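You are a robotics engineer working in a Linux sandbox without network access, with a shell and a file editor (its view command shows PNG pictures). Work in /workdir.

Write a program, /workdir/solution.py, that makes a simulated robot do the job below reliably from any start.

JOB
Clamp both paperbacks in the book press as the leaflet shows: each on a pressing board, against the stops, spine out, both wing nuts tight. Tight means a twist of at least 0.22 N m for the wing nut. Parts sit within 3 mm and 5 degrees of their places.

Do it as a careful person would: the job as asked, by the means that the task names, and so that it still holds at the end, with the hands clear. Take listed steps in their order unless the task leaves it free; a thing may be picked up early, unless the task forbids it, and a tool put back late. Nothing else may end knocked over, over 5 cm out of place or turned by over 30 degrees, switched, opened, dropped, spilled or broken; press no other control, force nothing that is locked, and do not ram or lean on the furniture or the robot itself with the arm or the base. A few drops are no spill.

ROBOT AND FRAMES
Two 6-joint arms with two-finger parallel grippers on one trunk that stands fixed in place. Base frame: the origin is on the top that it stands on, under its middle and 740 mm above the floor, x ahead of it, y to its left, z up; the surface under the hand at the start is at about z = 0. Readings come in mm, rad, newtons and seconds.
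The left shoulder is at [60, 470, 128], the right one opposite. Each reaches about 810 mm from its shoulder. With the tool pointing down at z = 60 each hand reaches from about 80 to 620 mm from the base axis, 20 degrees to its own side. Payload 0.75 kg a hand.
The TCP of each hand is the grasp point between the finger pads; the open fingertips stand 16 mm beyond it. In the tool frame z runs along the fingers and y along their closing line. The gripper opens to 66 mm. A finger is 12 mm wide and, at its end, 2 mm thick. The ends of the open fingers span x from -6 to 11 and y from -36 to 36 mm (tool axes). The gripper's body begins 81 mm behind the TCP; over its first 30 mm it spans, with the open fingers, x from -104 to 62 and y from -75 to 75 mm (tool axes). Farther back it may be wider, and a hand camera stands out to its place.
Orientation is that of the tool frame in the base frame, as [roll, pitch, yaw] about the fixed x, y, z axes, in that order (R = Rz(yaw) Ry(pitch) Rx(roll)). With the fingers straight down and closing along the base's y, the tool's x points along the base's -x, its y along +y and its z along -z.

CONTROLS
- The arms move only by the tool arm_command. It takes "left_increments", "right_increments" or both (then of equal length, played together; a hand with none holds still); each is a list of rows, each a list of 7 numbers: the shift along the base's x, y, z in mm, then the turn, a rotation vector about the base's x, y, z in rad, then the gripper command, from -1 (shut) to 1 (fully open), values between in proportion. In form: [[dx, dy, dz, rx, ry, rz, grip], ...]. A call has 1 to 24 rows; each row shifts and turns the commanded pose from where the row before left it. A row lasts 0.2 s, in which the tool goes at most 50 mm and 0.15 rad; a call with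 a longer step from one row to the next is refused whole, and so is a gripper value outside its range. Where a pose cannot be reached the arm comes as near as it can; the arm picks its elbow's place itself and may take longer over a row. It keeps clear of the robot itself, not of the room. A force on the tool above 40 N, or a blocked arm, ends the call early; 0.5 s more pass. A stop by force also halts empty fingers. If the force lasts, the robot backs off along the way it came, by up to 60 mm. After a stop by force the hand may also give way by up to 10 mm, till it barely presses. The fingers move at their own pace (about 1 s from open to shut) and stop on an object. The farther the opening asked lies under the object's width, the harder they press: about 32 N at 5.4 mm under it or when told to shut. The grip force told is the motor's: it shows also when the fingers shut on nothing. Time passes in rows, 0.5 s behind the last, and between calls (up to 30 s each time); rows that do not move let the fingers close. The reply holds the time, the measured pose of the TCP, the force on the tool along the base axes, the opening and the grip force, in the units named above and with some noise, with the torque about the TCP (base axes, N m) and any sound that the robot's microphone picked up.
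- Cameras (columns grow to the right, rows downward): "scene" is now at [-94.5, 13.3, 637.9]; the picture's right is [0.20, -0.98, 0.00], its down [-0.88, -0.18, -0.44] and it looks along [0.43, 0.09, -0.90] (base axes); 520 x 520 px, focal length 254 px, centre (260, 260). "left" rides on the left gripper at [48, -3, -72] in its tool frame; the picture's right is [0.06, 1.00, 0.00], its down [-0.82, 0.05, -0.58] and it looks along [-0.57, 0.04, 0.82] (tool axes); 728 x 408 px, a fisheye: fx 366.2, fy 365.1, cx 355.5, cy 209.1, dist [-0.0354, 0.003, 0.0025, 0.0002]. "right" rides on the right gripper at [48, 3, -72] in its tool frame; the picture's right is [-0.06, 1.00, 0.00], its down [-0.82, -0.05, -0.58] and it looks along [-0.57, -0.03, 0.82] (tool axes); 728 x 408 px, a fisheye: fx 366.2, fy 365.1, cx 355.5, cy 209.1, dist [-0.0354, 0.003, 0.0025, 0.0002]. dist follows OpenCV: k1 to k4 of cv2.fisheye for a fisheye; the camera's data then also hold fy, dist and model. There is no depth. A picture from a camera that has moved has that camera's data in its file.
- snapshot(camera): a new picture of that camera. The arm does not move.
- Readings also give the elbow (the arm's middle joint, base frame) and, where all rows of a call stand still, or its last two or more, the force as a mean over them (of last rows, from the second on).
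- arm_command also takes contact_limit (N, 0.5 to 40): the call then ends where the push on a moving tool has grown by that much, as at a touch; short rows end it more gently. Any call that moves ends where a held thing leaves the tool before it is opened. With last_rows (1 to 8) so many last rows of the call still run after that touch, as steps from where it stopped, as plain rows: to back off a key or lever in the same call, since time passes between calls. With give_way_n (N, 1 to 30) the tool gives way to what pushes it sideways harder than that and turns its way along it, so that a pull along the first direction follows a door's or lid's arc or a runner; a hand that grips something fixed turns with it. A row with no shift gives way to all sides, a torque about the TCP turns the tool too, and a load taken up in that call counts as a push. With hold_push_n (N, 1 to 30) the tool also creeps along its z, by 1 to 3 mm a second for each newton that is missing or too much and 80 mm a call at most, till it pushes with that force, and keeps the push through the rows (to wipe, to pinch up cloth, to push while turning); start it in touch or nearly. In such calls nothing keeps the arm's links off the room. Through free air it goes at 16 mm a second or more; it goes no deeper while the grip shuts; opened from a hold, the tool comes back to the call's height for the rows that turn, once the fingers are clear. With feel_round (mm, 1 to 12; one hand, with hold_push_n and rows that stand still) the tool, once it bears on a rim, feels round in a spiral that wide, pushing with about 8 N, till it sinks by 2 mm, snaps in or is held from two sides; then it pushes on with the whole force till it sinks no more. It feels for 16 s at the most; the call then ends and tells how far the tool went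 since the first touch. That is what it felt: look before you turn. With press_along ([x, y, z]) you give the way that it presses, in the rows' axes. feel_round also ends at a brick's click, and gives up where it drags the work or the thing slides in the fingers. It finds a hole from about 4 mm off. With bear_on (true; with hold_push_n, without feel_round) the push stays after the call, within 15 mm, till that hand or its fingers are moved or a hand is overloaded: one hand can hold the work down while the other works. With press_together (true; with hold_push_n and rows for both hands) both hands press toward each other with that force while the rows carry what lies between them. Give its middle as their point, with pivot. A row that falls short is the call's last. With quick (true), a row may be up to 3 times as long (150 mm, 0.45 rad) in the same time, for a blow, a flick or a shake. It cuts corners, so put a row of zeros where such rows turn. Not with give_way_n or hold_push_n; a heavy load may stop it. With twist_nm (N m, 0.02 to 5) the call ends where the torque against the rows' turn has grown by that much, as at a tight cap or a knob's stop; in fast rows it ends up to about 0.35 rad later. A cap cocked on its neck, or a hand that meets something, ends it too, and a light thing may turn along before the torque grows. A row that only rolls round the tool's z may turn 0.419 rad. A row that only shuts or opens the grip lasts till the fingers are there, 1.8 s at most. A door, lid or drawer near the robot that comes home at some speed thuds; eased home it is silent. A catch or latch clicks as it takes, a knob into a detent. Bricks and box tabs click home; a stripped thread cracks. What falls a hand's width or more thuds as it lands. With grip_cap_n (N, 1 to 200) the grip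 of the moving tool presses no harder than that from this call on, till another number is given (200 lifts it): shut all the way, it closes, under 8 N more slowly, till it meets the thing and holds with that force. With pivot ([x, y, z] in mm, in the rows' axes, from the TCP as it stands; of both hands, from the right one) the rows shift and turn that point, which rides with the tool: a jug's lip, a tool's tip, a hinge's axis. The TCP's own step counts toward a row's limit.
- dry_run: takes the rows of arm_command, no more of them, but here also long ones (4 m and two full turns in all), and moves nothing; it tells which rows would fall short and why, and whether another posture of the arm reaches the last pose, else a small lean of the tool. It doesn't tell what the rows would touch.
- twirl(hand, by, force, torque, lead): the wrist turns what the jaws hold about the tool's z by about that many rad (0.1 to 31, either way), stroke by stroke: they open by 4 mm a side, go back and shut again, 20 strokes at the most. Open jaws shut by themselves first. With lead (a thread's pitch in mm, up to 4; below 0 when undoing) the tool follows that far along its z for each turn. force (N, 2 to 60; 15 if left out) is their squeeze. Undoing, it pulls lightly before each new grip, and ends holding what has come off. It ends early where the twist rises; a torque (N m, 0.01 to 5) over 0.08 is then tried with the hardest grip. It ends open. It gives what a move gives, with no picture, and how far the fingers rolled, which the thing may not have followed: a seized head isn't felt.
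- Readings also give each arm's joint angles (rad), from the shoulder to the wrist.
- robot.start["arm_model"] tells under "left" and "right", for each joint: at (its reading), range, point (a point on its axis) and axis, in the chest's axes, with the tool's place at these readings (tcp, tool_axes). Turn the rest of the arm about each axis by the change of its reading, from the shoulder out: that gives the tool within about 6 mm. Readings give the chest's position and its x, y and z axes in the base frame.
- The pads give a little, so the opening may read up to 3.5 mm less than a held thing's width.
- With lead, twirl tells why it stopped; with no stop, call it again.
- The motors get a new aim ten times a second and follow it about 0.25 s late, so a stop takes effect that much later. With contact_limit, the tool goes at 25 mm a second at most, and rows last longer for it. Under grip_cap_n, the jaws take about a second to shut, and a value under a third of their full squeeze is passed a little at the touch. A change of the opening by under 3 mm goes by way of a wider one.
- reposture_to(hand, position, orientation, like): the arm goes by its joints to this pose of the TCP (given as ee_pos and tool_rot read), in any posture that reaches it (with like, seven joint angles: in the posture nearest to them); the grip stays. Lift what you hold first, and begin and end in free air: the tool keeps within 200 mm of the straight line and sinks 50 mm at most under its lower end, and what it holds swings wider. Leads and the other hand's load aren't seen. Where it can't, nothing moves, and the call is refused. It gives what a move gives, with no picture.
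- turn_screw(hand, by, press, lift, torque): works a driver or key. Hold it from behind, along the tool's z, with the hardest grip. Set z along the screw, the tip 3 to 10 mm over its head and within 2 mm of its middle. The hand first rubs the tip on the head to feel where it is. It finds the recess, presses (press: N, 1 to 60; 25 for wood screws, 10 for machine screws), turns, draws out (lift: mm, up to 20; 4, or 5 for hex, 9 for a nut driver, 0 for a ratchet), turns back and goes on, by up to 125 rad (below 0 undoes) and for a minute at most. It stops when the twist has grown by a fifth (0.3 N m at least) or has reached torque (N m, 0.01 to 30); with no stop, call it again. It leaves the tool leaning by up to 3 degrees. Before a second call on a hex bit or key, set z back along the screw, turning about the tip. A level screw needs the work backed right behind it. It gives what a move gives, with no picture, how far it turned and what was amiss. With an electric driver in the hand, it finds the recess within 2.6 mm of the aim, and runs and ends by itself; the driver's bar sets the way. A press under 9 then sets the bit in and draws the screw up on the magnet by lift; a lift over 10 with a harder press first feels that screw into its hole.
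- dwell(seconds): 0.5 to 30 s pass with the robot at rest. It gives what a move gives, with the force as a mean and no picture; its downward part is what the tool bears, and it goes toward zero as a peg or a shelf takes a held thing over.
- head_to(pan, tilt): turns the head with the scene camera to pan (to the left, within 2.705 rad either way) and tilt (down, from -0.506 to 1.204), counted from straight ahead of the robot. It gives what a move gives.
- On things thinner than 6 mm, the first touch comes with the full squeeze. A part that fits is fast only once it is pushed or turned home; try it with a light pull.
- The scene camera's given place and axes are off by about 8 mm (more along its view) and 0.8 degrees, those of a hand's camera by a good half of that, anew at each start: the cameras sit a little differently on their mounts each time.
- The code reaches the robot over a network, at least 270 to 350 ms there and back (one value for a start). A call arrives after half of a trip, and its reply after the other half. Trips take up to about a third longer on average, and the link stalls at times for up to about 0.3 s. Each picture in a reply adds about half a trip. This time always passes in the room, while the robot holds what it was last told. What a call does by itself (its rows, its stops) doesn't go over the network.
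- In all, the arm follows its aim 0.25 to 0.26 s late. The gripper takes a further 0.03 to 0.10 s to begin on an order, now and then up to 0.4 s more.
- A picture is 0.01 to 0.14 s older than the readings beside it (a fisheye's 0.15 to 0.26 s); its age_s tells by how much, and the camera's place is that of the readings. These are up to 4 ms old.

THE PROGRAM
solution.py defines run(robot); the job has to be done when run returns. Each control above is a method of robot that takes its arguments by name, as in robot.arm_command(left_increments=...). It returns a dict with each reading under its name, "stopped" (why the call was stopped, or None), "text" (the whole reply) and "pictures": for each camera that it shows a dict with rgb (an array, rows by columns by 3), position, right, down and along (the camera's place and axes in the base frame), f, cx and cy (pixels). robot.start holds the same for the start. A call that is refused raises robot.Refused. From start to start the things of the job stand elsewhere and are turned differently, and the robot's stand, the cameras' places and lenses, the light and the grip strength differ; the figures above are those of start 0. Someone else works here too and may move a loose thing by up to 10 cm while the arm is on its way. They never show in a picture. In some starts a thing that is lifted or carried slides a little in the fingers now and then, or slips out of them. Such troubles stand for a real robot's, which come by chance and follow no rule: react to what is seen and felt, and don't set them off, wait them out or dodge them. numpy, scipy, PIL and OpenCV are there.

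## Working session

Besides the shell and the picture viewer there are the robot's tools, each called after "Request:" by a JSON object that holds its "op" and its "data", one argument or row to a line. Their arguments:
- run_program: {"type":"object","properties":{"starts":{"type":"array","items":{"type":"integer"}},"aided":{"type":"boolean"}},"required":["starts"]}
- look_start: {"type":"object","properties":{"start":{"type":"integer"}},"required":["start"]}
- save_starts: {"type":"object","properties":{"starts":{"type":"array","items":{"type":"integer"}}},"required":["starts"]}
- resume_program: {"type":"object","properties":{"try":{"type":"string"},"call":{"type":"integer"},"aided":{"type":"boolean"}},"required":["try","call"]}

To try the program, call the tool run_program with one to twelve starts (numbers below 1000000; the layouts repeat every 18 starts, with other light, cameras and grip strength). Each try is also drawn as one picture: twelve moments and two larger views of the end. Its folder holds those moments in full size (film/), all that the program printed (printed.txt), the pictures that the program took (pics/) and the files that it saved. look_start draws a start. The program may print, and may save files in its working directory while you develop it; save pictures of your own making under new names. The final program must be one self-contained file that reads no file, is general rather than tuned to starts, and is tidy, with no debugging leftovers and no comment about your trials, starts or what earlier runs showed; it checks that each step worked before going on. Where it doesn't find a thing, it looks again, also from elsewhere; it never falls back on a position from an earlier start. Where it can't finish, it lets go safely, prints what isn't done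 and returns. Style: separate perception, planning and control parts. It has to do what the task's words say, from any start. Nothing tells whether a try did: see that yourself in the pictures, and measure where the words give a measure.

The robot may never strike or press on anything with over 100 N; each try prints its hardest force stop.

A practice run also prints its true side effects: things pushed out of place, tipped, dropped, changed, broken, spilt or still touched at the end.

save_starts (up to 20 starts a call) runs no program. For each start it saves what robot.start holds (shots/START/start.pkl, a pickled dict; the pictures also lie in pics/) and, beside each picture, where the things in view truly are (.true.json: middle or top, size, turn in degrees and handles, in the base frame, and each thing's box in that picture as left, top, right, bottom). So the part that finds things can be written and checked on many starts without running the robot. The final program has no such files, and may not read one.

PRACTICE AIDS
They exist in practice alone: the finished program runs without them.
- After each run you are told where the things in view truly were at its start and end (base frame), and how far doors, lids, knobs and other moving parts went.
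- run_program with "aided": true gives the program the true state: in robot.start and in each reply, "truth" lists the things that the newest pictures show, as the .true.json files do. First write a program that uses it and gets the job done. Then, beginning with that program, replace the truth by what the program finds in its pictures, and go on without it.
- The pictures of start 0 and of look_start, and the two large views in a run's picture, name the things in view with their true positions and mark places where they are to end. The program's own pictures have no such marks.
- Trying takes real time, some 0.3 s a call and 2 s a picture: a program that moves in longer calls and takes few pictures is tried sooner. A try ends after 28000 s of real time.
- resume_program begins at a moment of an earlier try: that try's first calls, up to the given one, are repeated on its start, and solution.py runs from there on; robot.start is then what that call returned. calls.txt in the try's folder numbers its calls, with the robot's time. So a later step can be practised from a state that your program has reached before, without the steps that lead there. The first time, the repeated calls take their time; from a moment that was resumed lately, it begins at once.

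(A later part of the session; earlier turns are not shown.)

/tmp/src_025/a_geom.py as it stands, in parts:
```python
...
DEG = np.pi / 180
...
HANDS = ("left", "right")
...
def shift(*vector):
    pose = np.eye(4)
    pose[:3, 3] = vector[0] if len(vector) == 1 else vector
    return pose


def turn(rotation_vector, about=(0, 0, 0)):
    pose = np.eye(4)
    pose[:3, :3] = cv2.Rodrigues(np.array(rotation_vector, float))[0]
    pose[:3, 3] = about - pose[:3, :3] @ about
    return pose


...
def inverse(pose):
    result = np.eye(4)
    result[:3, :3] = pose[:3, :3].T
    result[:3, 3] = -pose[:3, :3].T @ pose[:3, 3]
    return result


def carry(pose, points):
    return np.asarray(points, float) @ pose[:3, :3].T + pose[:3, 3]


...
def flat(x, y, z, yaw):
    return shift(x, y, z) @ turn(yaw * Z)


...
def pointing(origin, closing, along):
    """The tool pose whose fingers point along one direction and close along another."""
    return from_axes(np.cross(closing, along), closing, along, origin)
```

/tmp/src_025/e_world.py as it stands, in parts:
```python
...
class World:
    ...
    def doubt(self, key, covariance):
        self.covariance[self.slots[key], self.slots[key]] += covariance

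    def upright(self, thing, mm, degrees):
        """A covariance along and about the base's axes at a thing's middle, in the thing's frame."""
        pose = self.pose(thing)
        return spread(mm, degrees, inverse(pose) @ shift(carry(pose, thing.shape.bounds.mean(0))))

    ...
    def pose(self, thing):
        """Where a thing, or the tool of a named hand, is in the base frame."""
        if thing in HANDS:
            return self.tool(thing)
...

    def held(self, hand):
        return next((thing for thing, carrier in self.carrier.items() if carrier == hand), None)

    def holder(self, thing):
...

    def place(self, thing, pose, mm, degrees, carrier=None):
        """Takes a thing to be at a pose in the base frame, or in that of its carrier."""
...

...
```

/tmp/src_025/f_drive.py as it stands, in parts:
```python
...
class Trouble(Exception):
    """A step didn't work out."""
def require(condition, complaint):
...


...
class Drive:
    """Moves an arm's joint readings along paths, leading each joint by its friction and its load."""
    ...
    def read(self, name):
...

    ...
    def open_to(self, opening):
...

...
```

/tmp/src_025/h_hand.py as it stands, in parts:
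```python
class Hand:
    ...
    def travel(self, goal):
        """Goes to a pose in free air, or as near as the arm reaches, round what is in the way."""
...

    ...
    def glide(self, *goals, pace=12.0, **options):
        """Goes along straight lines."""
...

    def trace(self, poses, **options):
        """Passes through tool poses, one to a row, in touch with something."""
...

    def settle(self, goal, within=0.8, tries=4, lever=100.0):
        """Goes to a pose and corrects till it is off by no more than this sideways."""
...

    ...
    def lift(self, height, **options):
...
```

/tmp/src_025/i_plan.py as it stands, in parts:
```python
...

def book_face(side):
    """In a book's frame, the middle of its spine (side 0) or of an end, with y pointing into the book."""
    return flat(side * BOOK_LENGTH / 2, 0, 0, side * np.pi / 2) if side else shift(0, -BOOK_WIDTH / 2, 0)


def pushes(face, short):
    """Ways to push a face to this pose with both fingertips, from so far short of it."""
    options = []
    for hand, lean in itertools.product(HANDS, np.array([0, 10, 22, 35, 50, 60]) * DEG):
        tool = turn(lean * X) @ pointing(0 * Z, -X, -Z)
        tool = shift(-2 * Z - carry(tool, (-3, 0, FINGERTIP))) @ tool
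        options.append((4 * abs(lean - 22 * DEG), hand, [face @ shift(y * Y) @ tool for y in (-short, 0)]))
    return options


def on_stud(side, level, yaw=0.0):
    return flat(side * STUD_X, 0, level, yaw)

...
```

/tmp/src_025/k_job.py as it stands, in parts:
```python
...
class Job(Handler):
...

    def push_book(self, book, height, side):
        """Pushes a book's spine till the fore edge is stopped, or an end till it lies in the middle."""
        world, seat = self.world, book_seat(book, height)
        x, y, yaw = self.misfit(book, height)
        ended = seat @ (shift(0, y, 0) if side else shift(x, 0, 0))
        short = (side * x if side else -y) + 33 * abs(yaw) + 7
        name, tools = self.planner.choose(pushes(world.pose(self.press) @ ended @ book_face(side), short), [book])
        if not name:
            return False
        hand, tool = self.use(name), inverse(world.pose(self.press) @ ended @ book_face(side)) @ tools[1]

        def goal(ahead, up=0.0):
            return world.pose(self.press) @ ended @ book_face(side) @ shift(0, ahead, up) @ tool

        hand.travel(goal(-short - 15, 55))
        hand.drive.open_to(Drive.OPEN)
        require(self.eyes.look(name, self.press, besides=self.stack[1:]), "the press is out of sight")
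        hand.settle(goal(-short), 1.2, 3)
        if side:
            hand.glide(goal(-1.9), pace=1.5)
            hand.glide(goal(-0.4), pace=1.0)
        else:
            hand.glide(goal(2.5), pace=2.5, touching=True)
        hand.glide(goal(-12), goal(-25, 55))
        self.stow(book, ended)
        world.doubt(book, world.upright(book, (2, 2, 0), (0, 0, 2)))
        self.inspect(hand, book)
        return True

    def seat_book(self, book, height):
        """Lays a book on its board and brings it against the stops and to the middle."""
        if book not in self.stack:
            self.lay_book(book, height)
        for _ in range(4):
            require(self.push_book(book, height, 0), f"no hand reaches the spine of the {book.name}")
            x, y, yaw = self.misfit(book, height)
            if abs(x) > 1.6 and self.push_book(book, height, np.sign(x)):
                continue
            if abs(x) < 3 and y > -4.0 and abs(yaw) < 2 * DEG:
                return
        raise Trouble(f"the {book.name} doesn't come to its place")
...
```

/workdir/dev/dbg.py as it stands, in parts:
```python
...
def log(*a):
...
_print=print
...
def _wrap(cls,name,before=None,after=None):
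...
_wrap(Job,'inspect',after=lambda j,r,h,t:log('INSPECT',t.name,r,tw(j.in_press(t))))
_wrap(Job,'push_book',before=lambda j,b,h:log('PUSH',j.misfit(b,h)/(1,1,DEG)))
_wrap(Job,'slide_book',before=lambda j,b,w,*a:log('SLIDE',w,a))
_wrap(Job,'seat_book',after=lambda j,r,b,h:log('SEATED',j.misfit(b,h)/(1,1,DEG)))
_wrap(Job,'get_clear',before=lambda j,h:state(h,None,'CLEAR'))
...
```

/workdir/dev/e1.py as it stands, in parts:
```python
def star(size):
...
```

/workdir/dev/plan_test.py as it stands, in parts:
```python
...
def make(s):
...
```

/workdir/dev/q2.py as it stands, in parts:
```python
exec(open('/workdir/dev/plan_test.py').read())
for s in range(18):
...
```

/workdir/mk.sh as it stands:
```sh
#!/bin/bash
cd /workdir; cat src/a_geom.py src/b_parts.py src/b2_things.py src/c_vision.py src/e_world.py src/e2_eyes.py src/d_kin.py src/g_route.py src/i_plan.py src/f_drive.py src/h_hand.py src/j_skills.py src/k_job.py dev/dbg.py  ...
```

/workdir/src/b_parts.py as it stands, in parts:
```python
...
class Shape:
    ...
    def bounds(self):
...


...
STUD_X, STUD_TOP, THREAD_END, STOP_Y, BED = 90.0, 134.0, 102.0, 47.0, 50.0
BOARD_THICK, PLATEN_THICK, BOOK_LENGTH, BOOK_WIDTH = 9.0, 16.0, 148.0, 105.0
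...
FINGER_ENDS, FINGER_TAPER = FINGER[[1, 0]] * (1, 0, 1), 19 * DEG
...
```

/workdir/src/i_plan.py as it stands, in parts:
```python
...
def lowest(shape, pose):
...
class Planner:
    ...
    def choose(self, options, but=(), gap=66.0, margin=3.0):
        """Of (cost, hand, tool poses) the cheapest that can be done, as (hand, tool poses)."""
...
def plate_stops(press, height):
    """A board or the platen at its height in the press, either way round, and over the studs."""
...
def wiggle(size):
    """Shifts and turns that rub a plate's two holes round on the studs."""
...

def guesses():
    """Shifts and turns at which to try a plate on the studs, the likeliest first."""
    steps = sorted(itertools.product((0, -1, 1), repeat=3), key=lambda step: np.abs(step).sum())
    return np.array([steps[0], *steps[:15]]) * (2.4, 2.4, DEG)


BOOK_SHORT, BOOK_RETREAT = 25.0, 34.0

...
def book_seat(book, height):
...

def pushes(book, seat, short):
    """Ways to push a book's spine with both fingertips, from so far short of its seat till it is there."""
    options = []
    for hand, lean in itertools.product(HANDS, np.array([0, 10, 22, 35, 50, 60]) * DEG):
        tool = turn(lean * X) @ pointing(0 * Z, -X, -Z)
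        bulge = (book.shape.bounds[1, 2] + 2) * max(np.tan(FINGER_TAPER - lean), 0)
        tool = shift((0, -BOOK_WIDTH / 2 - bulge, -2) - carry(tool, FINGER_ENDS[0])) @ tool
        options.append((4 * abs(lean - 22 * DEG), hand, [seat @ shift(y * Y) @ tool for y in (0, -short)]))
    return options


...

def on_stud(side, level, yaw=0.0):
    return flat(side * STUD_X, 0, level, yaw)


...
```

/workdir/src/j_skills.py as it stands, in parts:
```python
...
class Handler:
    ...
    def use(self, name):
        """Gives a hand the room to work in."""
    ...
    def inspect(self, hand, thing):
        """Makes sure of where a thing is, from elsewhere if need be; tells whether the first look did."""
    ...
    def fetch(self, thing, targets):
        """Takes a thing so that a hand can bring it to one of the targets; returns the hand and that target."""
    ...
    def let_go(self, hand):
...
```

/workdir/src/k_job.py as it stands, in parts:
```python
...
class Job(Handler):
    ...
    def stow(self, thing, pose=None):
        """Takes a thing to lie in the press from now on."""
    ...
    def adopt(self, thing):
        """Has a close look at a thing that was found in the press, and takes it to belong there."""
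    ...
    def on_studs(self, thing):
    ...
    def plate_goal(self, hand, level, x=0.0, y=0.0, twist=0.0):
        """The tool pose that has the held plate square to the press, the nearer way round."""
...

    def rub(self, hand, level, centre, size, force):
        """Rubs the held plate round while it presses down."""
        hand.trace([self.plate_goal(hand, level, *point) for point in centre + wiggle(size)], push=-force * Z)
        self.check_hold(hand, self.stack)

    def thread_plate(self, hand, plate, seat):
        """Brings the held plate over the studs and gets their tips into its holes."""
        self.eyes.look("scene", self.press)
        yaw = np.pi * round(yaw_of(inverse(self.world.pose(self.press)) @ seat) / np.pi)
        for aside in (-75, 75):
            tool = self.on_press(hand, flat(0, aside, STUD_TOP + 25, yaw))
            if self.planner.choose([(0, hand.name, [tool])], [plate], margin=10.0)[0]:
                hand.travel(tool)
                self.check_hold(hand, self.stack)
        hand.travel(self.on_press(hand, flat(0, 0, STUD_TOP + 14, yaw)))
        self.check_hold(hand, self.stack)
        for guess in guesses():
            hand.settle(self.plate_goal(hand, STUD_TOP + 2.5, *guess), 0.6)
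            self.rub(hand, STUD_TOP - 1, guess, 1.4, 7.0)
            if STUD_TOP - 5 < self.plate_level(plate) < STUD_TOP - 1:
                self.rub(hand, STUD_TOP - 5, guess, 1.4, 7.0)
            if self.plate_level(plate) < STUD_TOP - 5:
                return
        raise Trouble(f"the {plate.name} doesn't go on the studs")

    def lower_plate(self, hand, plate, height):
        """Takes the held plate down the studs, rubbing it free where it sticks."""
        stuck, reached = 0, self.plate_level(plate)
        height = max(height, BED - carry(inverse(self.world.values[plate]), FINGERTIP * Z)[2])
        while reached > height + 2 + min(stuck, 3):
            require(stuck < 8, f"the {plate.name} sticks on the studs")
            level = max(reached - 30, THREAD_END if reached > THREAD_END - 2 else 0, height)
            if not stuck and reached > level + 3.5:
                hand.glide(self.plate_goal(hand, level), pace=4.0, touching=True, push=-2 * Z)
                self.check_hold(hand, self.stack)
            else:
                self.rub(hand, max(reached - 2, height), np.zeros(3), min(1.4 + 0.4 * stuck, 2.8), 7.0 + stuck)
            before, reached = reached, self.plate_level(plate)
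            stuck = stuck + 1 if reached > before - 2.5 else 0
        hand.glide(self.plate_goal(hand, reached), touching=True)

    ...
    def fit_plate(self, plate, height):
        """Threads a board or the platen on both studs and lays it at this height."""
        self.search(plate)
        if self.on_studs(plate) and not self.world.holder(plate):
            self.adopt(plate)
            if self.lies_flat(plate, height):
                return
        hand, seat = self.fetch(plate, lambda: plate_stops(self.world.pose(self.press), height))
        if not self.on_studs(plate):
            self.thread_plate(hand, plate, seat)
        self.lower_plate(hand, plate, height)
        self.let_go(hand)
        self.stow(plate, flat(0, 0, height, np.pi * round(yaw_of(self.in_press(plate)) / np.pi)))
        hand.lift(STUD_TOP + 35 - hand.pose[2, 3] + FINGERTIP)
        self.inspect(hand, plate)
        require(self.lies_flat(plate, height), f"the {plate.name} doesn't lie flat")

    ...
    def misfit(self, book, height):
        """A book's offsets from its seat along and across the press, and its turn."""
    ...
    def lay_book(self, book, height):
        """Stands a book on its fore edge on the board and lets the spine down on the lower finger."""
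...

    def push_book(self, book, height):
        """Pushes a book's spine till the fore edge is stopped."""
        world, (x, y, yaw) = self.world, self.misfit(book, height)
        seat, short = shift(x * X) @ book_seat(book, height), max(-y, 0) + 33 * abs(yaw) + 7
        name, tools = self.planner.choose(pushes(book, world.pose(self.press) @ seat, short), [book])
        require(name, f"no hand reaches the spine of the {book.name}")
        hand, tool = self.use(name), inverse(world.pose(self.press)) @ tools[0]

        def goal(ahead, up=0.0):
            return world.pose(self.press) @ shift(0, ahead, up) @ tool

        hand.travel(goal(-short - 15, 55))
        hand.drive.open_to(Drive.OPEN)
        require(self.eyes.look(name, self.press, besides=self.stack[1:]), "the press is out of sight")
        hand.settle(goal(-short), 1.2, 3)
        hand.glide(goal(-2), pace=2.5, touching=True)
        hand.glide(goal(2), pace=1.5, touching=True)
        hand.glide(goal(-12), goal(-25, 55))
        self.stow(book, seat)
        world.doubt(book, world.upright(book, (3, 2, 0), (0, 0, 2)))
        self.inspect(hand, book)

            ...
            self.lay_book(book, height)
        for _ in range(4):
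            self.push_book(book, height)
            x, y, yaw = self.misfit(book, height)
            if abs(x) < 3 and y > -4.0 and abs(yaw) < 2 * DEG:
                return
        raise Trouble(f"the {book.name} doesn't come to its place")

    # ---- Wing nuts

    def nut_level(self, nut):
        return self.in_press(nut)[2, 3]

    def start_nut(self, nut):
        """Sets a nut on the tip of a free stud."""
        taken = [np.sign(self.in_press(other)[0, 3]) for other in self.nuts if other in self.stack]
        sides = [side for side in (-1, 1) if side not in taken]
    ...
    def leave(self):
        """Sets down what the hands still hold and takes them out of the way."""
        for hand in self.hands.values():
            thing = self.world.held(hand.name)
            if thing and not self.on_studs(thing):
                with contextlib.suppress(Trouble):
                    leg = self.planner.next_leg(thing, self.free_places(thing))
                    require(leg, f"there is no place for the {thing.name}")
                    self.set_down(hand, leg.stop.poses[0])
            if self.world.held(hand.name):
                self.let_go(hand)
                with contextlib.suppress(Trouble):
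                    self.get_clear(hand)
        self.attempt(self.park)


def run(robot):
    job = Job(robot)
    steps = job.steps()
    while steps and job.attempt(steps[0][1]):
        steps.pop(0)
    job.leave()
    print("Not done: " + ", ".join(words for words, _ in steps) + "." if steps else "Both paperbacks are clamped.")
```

```bash
cd /workdir && for d in runs/025_start* runs/026_start*; do echo "== $d"; grep -E "PLAN (green|pink).*final|in press (green|pink)|INSPECT (green|pink)" $d/log.txt | awk '/PLAN/{p=$0; n=0; next} /in press/{l=$0; next} /INSPECT/{ if(n==0){print p; print l; print $0}; n++ }' | sed -e 's/places.*(/(/' -e 's/paperback//' | cut -c1-130; done 2>&1 | head -130
```

```text
== runs/025_start22
== runs/025_start23
[ 95] PLAN green  ([ 365.5,   30.1,   98.4,   -5. ,   53.7, -160.7]))
[122]    in press green  [ -0.2  -8.1 106.2 -36.6   0.3   0.2] 
[134] INSPECT green  True [ -4.  -20.8  68.4   0.4  -0.   -1.4]
== runs/025_start24
[110] PLAN green  ([ 223.9,   23.7,   98.5,  -24.7,   35.4, -105.6]))
[137]    in press green  [ -0.3  -8.8 104.4 -37.1  -0.1   0.3] 
[149] INSPECT green  True [  1.2 -21.1  67.8   0.3  -0.9   1. ]
[265] PLAN pink  ([ 232.8,   20.4,  134.1,  -33.8,   48.5, -101.6]))
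[292]    in press pink  [ -0.6   1.  140.7 -50.9  -0.1   0.2] 
[303] INSPECT pink  True [ -1.6 -19.2  96.3   0.5   0.1   1.2]
== runs/025_start26
[ 98] PLAN green  ([361.9, 112.5,  98.4, -17.4, -43.6, 130.6]))
[126]    in press green  [ -0.   -9.3 105.1 -36.5  -0.1  -0. ] 
[137] INSPECT green  True [  0.4 -24.5  68.3   0.9   0.   -0.6]
[225] PLAN pink  ([362.9, 114.2, 126.1, -17.4, -43.7, 130.7]))
[249]    in press pink  [  0.4  -9.8 132.2 -37.1   0.    0.3] 
[260] INSPECT pink  True [  7.6 -25.   96.6   0.5  -0.5  -2.1]
== runs/025_start27
[ 76] PLAN green  ([ 318.1,   38.3,   98.5,  -21.8,   38.9, -116.4]))
[100]    in press green  [  0.3  -8.8 105.5 -36.9  -0.2  -0.2] 
[112] INSPECT green  True [ -0.4 -24.3  68.4   0.7  -0.4  -0.4]
[160] PLAN pink  ([ 315.7,   39.2,  126.4,  -21.7,   38.8, -116.5]))
[184]    in press pink  [ -1.6 -11.2 131.9 -37.    0.1   0.3] 
[193] INSPECT pink  True [  2.4 -25.9  96.2   0.4   0.6  -0.8]
== runs/025_start29
[115] PLAN green  ([321. , 104.8,  98.6,  -2.5, -55.7, 166.3]))
[144]    in press green  [ -0.3  -8.2 104.4 -37.1   0.   -0.2] 
[155] INSPECT green  True [ -1.  -20.   68.4   0.2   0.1  -1.9]
[260] PLAN pink  ([320.5, 105.7, 126.8,  -2.6, -55.8, 166.3]))
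[287]    in press pink  [  1.5 -11.1 132.  -37.4  -0.1  -0.4] 
[299] INSPECT pink  True [ -0.2 -21.7  97.2   0.4  -0.3  -1. ]
== runs/025_start30
[ 98] PLAN green  ([ 325.6,   99.9,   98.5,   -2.2,   55.8, -166.1]))
[122]    in press green  [  0.5  -7.9 102.7 -37.3  -0.4  -0.1] 
[133] INSPECT green  True [ -1.2 -18.7  68.9   0.4  -0.3  -1.2]
[225] PLAN pink  ([ 325. ,  100.7,  126.3,   -2.1,   55.9, -166. ]))
[246]    in press pink  [  0.3  -9.6 131.9 -37.2  -0.3  -0.2] 
[258] INSPECT pink  True [ -1.1 -12.5  96.5   0.4  -0.2  -2.6]
== runs/025_start31
[ 77] PLAN green  ([275.3, 137.1,  93.9, -28.9,  -9.7,  36.8]))
[102]    in press green  [ -0.9 -12.3  98.4 -29.9   0.3   0.4] 
[113] INSPECT green  True [  3.2 -24.5  68.8   0.7   0.7   0.8]
[268] PLAN pink  ([273.7, 140.7, 126.4, -35.7, -12. ,  36.4]))
[291]    in press pink  [  0.1  -9.3 132.4 -36.8   0.3   0.1] 
[300] INSPECT pink  True [ -0.1 -24.6  96.7   0.6   0.2  -0. ]
== runs/025_start32
[103] PLAN green  ([ 194.7,  133.1,   98.5,   -3.9,   54.9, -164.1]))
[130]    in press green  [ -0.5  -8.1 103.2 -37.2  -0.3   0.4] 
[139] INSPECT green  True [  1.7 -17.5  69.1   0.2  -0.1   0.6]
[215] PLAN pink  ([ 195.2,  133.8,  126.1,   -3.9,   54.9, -164.2]))
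[243]    in press pink  [ -2.3  -8.2 134.2 -36.5   0.3   0.6] 
[264] INSPECT pink  True [ 0.9 -7.3 96.3  0.5  0.   0.5]
== runs/025_start34
[138] PLAN green  ([339.5, 146.1,  98.5, -27. ,  32.4, -97. ]))
[161]    in press green  [ -0.3  -9.  103.4 -37.3   0.3  -0.3] 
[172] INSPECT green  True [  0.2 -17.2  68.    0.3  -0.    0.5]
[221] PLAN pink  ([338.4, 147.4, 126.3, -27.2,  32.5, -96.9]))
[244]    in press pink  [  0.8  -8.2 130.2 -37.4   0.    0.3] 
[255] INSPECT pink  True [ -3.9 -23.2  96.1   0.3  -0.1   0.4]
== runs/025_start35
[ 61] PLAN green  ([357.5,   6.8,  98.5, -37. ,   3.4,  -9.7]))
[ 86]    in press green  [ -0.6  -9.  105.2 -37.3   0.1  -0.1] 
[ 99] INSPECT green  True [ -1.2 -23.7  69.4  -0.7   0.    1.3]
== runs/025_start38
[ 72] PLAN green  ([319.4, 134.9,  98.6, -36.8,  -5.1,  15.6]))
[ 98]    in press green  [ -0.1  -8.5 101.9 -37.4   0.3   0.4] 
[110] INSPECT green  True [  0.3 -20.9  69.2   0.6   0.2   0.3]
[154] PLAN pink  ([318.6, 132.6, 126.3, -36.7,  -5. ,  15.3]))
[180]    in press pink  [ -1.5  -9.5 131.5 -37.2   0.    0.3] 
[192] INSPECT pink  True [ -0.7 -21.3  97.3   0.5   0.2  -0.1]
== runs/026_start10
== runs/026_start15
[197] PLAN green  ([235.7,  92.9,  98.5, -36.3,  -8.7,  26.6]))
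[219]    in press green  [ -0.5 -13.9 103.7 -37.1   0.2   0.2] 
[230] INSPECT green  True [ -2.  -26.3  69.1   0.    0.3   0.9]
== runs/026_start22
[174] PLAN green  ([239.8, 147.4,  98.6,  -1.8, -56.1, 167.5]))
[199]    in press green  [  0.3 -13.5 105.2 -37.1   0.2  -0.1] 
[210] INSPECT green  True [ -4.5 -24.   68.7   0.3   0.2  -0.7]
== runs/026_start23
[195] PLAN green  ([ 363.1,   36.1,   98.5,   -5.1,   53.9, -160.7]))
[219]    in press green  [  1.8 -14.3 102.1 -37.3  -0.5   0.2] 
[230] INSPECT green  True [ -3.6 -22.5  69.    0.7  -0.3  -0. ]
== runs/026_start24
[279] PLAN green  ([ 225.7,   35.4,   96.7,  -23.5,   36. , -108.2]))
[305]    in press green  [ -0.6 -14.6 104.8 -36.3   0.3  -0. ] 
[316] INSPECT green  True [ -2.  -24.4  69.   -0.   -0.6   1.1]
== runs/026_start26
[203] PLAN green  ([364.7, 116.9,  98.5, -17.4, -43.6, 130.6]))
[229]    in press green  [  0.5 -12.7 104.4 -36.9  -0.2  -0.1] 
[238] INSPECT green  True [ -0.8 -26.   68.5   0.2   0.3  -0.2]
== runs/026_start29
[185] PLAN green  ([319.2, 115.5,  98.1,  -3.4, -55.4, 164.5]))
[213]    in press green  [  1.1 -14.4 102.5 -37.3  -0.7  -0.4] 
[224] INSPECT green  True [  8.3 -23.8  69.6   0.   -0.5  -2.1]
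== runs/026_start32
[220] PLAN green  ([ 193.9,  137.8,   98.7,   -4.1,   54.8, -163.7]))
[249]    in press green  [ -0.8 -13.7 106.3 -36.8  -0.7   0.4] 
[261] INSPECT green  True [ -4.9 -19.8  69.2  -0.1   0.   -1.6]
== runs/026_start35
[210] PLAN green  ([357.6,  18.9, 108.7, -58. ,   5.3,  -9. ]))
[233]    in press green  [ -0.5   3.1 114.4 -58.3  -0.1  -0.2] 
[242] INSPECT green  True [ -0.8 -23.5  69.5   0.2   0.3   0.1]
== runs/026_start7
[201] PLAN green  ([232.9,  73.6, 103.2, -42.9,   7.7, -19.6]))
[225]    in press green  [ -2.   -7.9 109.6 -43.3  -0.2  -0.1] 
[237] INSPECT green  True [  0.5 -23.5  69.   -0.5   0.2   0.2]
```

```bash
cd /workdir && cat dev/ed.py && cat > /tmp/e.py <<'EOF'
import sys; sys.path.insert(0,'/workdir/dev')
from ed import *
import re
p='/workdir/src/i_plan.py'; s=open(p).read()
a=s.index('def pushes('); b=s.index('def on_stud(')
s=s[:a]+'''def book_face(side):
    """In a book's frame, the middle of its spine (side 0) or of an end, with y pointing into the book."""
    return flat(side * BOOK_LENGTH / 2, 0, 0, side * np.pi / 2) if side else shift(0, -BOOK_WIDTH / 2, 0)


def pushes(book, faces, gap):
    """Ways to push a face of a book through these poses with both fingertips, so far apart."""
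    options, thickness = [], np.ptp(book.shape.bounds[:, 2])
    for hand, lean, cant in itertools.product(HANDS, np.array([-20, -10, 0, 10, 22, 35, 50, 60]) * DEG, (0, -7, 7)):
        tool = turn(cant / gap * Y) @ turn(lean * X) @ pointing(0 * Z, -X, -Z)
        bulge = (thickness / 2 + 2) * max(np.tan(FINGER_TAPER - lean), 0)
        tool = shift((0, -bulge, -2 + abs(cant) / 4) - carry(tool, FINGER_ENDS[0])) @ tool
        options.append((4 * abs(lean - 22 * DEG) + abs(cant) / 3, hand, [face @ tool for face in faces]))
    return options


'''+s[b:]
s=s.replace('''def guesses():''','''def star(size, heading):
    """Shifts and turns that rub a plate to and fro, each time in another direction."""
    k = np.arange(1, 23)
    sizes = size * np.interp(k, (0, 2, 19, 22), (0, 1, 1, 0))
    out, headings = sizes * np.sin(2 * np.pi * k / 7), heading + 0.15 * k
    return np.column_stack([out * np.cos(headings), out * np.sin(headings), sizes * np.sin(0.65 * k) / 325])


def guesses():''')
s=s.replace("BOOK_SHORT, BOOK_RETREAT = 25.0, 34.0","BOOK_SHORT, BOOK_RETREAT, END_GAP = 25.0, 34.0, 34.0")
open(p,'w').write(s)

p='/workdir/src/k_job.py'; s=open(p).read()
a=s.index('    def push_book('); b=s.index('    # ---- Wing nuts')
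s=s[:a]+'''    def push_book(self, book, height, side):
        """Pushes a book's spine (side 0) towards the stops' middle, or an end; tells whether a hand could."""
        world, face, gap = self.world, book_face(side), END_GAP if side else Drive.OPEN

        def course():
            """The book's poses in the press at the first touch and at the end."""
            (x, y, yaw), seat = self.misfit(book, height), book_seat(book, height)
            if side:
                return shift(x + side * gap / 2 * abs(yaw), y, 0) @ seat, shift(0.4 * side, y, 0) @ seat
            steer = np.clip(x, 0.45 * min(y, 0), -0.45 * min(y, 0))
            return shift(x, min(y, 0) - gap / 2 * abs(yaw), 0) @ seat, shift(x - steer, 0, 0) @ seat

        def face_at(pose, ahead=0.0, up=0.0):
            return world.pose(self.press) @ pose @ face @ shift(0, ahead, up)

        def goal(pose, ahead=0.0, up=0.0):
            return face_at(pose, ahead, up) @ tool

        first, last = course()
        name, tools = self.planner.choose(pushes(book, [face_at(last), face_at(first, -8)], gap), [book], gap)
        if not name:
            return False
        hand, tool = self.use(name), inverse(face_at(last)) @ tools[0]
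        hand.travel(goal(first, -22, 75))
        hand.drive.open_to(Drive.OPEN)
        if not self.inspect(hand, book):
            self.use(name).travel(goal(first, -22, 75))
        first, last = course()
        hand.drive.open_to(gap)
        hand.glide(goal(first, -14, 25), goal(first, -12))
        hand.settle(goal(first, -6), 1.2, 3)
        hand.glide(goal(first), goal(last, -1), pace=2.0, touching=not side)
        hand.glide(goal(last, 0 if side else 2), pace=1.5, touching=not side)
        hand.glide(goal(last, -12), goal(last, -22, 75))
        self.stow(book, last)
        world.doubt(book, world.upright(book, (3, 2, 0), (0, 0, 2)))
        hand.drive.open_to(Drive.OPEN)
        self.inspect(hand, book)
        return True

    def seat_book(self, book, height):
        """Lays a book on its board and brings it against the stops and to the middle."""
        if book in self.stack:
            self.adopt(book)
        else:
            self.lay_book(book, height)
        at_stops = np.inf
        for _ in range(7):
            x, y, yaw = self.misfit(book, height)
            if y < max(at_stops - 1.2, -4.0) or abs(yaw) > 1.5 * DEG:
                require(self.push_book(book, height, 0), f"no hand reaches the spine of the {book.name}")
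                at_stops = self.misfit(book, height)[1]
            elif abs(x) < 1.8 or not self.push_book(book, height, np.sign(x)):
                require(abs(x) < 3.3, f"no hand reaches the end of the {book.name}")
                return
        raise Trouble(f"the {book.name} doesn't come to its place")

'''+s[b:]
def rep(a,b):
    global s
    assert s.count(a)==1,(a,s.count(a)); s=s.replace(a,b)
rep('''    def rub(self, hand, level, centre, size, force):
        """Rubs the held plate round while it presses down."""
        hand.trace([self.plate_goal(hand, level, *point) for point in centre + wiggle(size)], push=-force * Z)''','''    def rub(self, hand, level, pattern, force):
        """Rubs the held plate about while it presses down."""
        hand.trace([self.plate_goal(hand, level, *point) for point in pattern], push=-force * Z)''')
rep("self.rub(hand, STUD_TOP - 1, guess, 1.4, 7.0)","self.rub(hand, STUD_TOP - 1, guess + wiggle(1.4), 7.0)")
rep("self.rub(hand, STUD_TOP - 5, guess, 1.4, 7.0)","self.rub(hand, STUD_TOP - 5, guess + wiggle(1.4), 7.0)")
rep("self.rub(hand, max(reached - 2, height), np.zeros(3), min(1.4 + 0.4 * stuck, 2.8), 7.0 + stuck)","self.rub(hand, max(reached - 2, height), star(min(3.0 + stuck, 5.0), 2.0 * stuck), 5.0 + stuck / 2)")
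rep('''        hand, seat = self.fetch(plate, lambda: plate_stops(self.world.pose(self.press), height))
        if not self.on_studs(plate):
            self.thread_plate(hand, plate, seat)
''','''        if self.on_studs(plate) and self.world.holder(plate):
            hand = self.hands[self.world.holder(plate)]
        else:
            hand, seat = self.fetch(plate, lambda: plate_stops(self.world.pose(self.press), height))
            if not self.on_studs(plate):
                self.thread_plate(hand, plate, seat)
''')
rep('''            if self.world.held(hand.name):
                self.let_go(hand)
''','''            if self.world.held(hand.name):
                with contextlib.suppress(Trouble):
                    hand.lift(-lowest(thing.shape, self.world.pose(thing)), pace=4.0, contact_limit=18.0)
                self.let_go(hand)
''')
open(p,'w').write(s)
p='/workdir/dev/dbg.py'; s=open(p).read()
rep("_wrap(Job,'slide_book',before=lambda j,b,w,*a:log('SLIDE',w,a))\n","")
rep("_wrap(Job,'push_book',before=lambda j,b,h:log('PUSH',j.misfit(b,h)/(1,1,DEG)))","_wrap(Job,'push_book',before=lambda j,b,h,s:log('PUSH',s,j.misfit(b,h)/(1,1,DEG)),after=lambda j,r,b,h,s:log('PUSHED',s,r,j.misfit(b,h)/(1,1,DEG)))")
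open(p,'w').write(s)
EOF
python /tmp/e.py && ./mk.sh && cat > dev/q1.py <<'EOF'
exec(open('/workdir/dev/plan_test.py').read())
def test(j):
    w=j.world;P=w.pose(j.press);out=[]
    for book,h in ((j.books[0],59),(j.books[1],88)):
        w.place(j.boards[0],flat(0,0,h-9,0),1,1,j.press);w.place(book,book_seat(book,h),1,1,j.press)
        for side in (-1,0,1):
            face=P@book_seat(book,h)@book_face(side);gap=END_GAP if side else 66
            n,t=j.planner.choose(pushes(book,[face,face@shift(0,-13 if side else -30,0)],gap),[book],gap)
            if n:
                z=(inverse(face)@t[0])[:3,2];out.append('%s%3.0f/%3.0f'%(n[0],np.arcsin(z[1])/DEG,np.arcsin(z[0])/DEG))
            else: out.append('  NONE  ')
    return out
for s in range(18):
    j,bare=make(s)
    _print('%2d'%s,' | '.join(test(j)))
EOF
OMP_NUM_THREADS=1 python dev/q1.py
```

```text
def sub(path,*pairs):
    s=open(path).read()
    for a,b in zip(pairs[::2],pairs[1::2]):
        assert s.count(a)==1,(path,a,s.count(a));s=s.replace(a,b)
    open(path,'w').write(s)
def between(path,a,b,new):
    s=open(path).read();i=s.index(a);j=s.index(b,i) if b else len(s);open(path,'w').write(s[:i]+new+s[j:])
 0 l 22/ -0 | l 22/ -0 | l 22/ -0 | l 10/ -0 | l 22/ -0 | l 10/  0
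 1 l 22/ -0 | r 22/  0 | l 10/  0 | l 10/  0 | r 22/  0 | l 10/  0
 2 l 22/ -0 | r 35/  0 | l 22/ -0 | l 10/ -0 | r 35/  0 | l 10/ -0
 3 l  0/  0 | l 22/  0 | l 22/  0 | l  0/  0 | l 22/  0 | l 10/ -0
 4 l 22/ -0 | l 22/ -0 | l 22/ -0 | l 10/  0 | l 22/ -0 | l 10/  0
 5 l-20/ -0 | l 22/  0 | l 22/  0 | l-20/ -0 | l 22/  0 | l 10/  0
 6 l 22/ -0 | l 22/  0 | r 22/  0 | l 10/ -0 | l 22/  0 | r 10/ -0
 7 l 22/ -0 | r 22/ -0 | l  0/  0 | l 10/ -0 | r 22/ -0 | l  0/  0
 8   NONE   | l 22/ -0 | l 22/  0 | l-10/ 12 | l 22/ -0 | l 10/ -0
 9 l 22/ -0 | l 22/  0 | r 22/ -0 | l 10/  0 | l 22/  0 | r 10/  0
10 l 22/  0 | r 22/  0 | l 22/  0 | l 10/  0 | r 22/  0 | l 10/  0
11 l  0/  0 | l 22/  0 | l 22/ -0 | l  0/  0 | l 22/  0 | l 10/  0
12 l  0/  0 | l 22/ -0 | l 22/  0 | l  0/  0 | l 22/ -0 | l 10/ -0
13 l 22/  0 | r 50/ -0 | l 22/  0 | l 10/ -0 | r 60/ -0 | l 10/ -0
14 l 22/ -0 | l 22/ -0 | l 22/ -0 | l 10/ -0 | l 22/ -0 | l 10/  0
15 l 22/  0 | r 22/ -0 | l 22/ -0 | l 10/ -0 | r 22/ -0 | l 10/ -0
16 l 22/ -0 | l 22/ -0 | r 22/ -0 | l 10/ -0 | l 22/ -0 | l  0/  0
17 l 22/ -0 | r 22/  0 |   NONE   | l 10/  0 | r 22/  0 |   NONE  
```

```bash
cd /workdir && sed -i 's/face_at(first, -8)\], gap)/face_at(first, -14)], gap)/' src/k_job.py && ./mk.sh && cat dev/mock_extra.py && export OMP_NUM_THREADS=1 OPENBLAS_NUM_THREADS=1 && (timeout 500 python dev/mock.py 13 17 > /tmp/a.txt 2>&1 & timeout 500 python dev/mock.py 5 8 > /tmp/b.txt 2>&1; wait); cat /tmp/a.txt /tmp/b.txt | cut -c1-300 | head -40
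```

```text
_route=Router.route
def _r(s,hand,goal,**k):
    r=_route(s,hand,goal,**k)
    if r is None:
        d=s.world.drives[hand];end=s.world.joints_for(hand,goal)[0];print(' start',d.joints/DEG,'end',end/DEG,goal[:3,3])
        obs=s.obstacles(beside=hand);names=[t.name for t in s.world.things if not s.world.holder(t)]+['hand','fore','mast']
        for h in(0,260,380):
            up,down=np.vstack(s.way_out(hand,s.world.tool(hand),h,130)),np.vstack(s.way_out(hand,goal,h,130))[::-1];path=np.vstack([up,np.linspace(up[-1],down[0],30),down]);o=''
            for q in path[::4]:
                L=s.limbs(hand,q,d.gap,s.load(hand));c=[(clearance(*l,*ob),i,n) for i,l in enumerate(L) for ob,n in zip(obs,names)]+[(lowest(*l)-25,i,'floor') for i,l in enumerate(L)]
                c=min(c);o+=' %d:%d%s'%(c[0],c[1],c[2][:3]) if c[0]<26 else ' .'
            print('  ',h,'jump %.2f %.2f'%(np.abs(np.diff(up,axis=0)).max(),np.abs(np.diff(down,axis=0)).max()),o)
    return r
Router.route=_r
pr:L[0] gr:R[3] pr:L[0] pi:R[2] pl:R[3] pl:L[9] wi:R[2] l lean 0 wi:R[10] wi:L[11] l lean 0 Both paperbacks are clamped.
start 13 calls 531 rows 3626 63s
pr:L[0] gr:R[3] pr:L[0] pi:R[3] pl:R[3] pl:L[5] wi:R[4] l lean 0 wi:R[2] l lean 20 Both paperbacks are clamped.
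start 17 calls 516 rows 3685 62s
pr:L[0] gr:R[3] gr:L[10] pr:L[0] pi:R[3] pi:L[10] pl:R[0] wi:R[3] l lean 4 wi:R[22] l lean 16 Both paperbacks are clamped.
start 5 calls 523 rows 3556 61s
pr:L[0] gr:R[4] gr:L[3] pr:L[0] pi:R[3] pi:L[10] pl:R[3] pl:L[3] wi:R[5] l lean 8 wi:R[0] wi:L[0] l lean 0 Both paperbacks are clamped.
start 8 calls 570 rows 3816 71s
```

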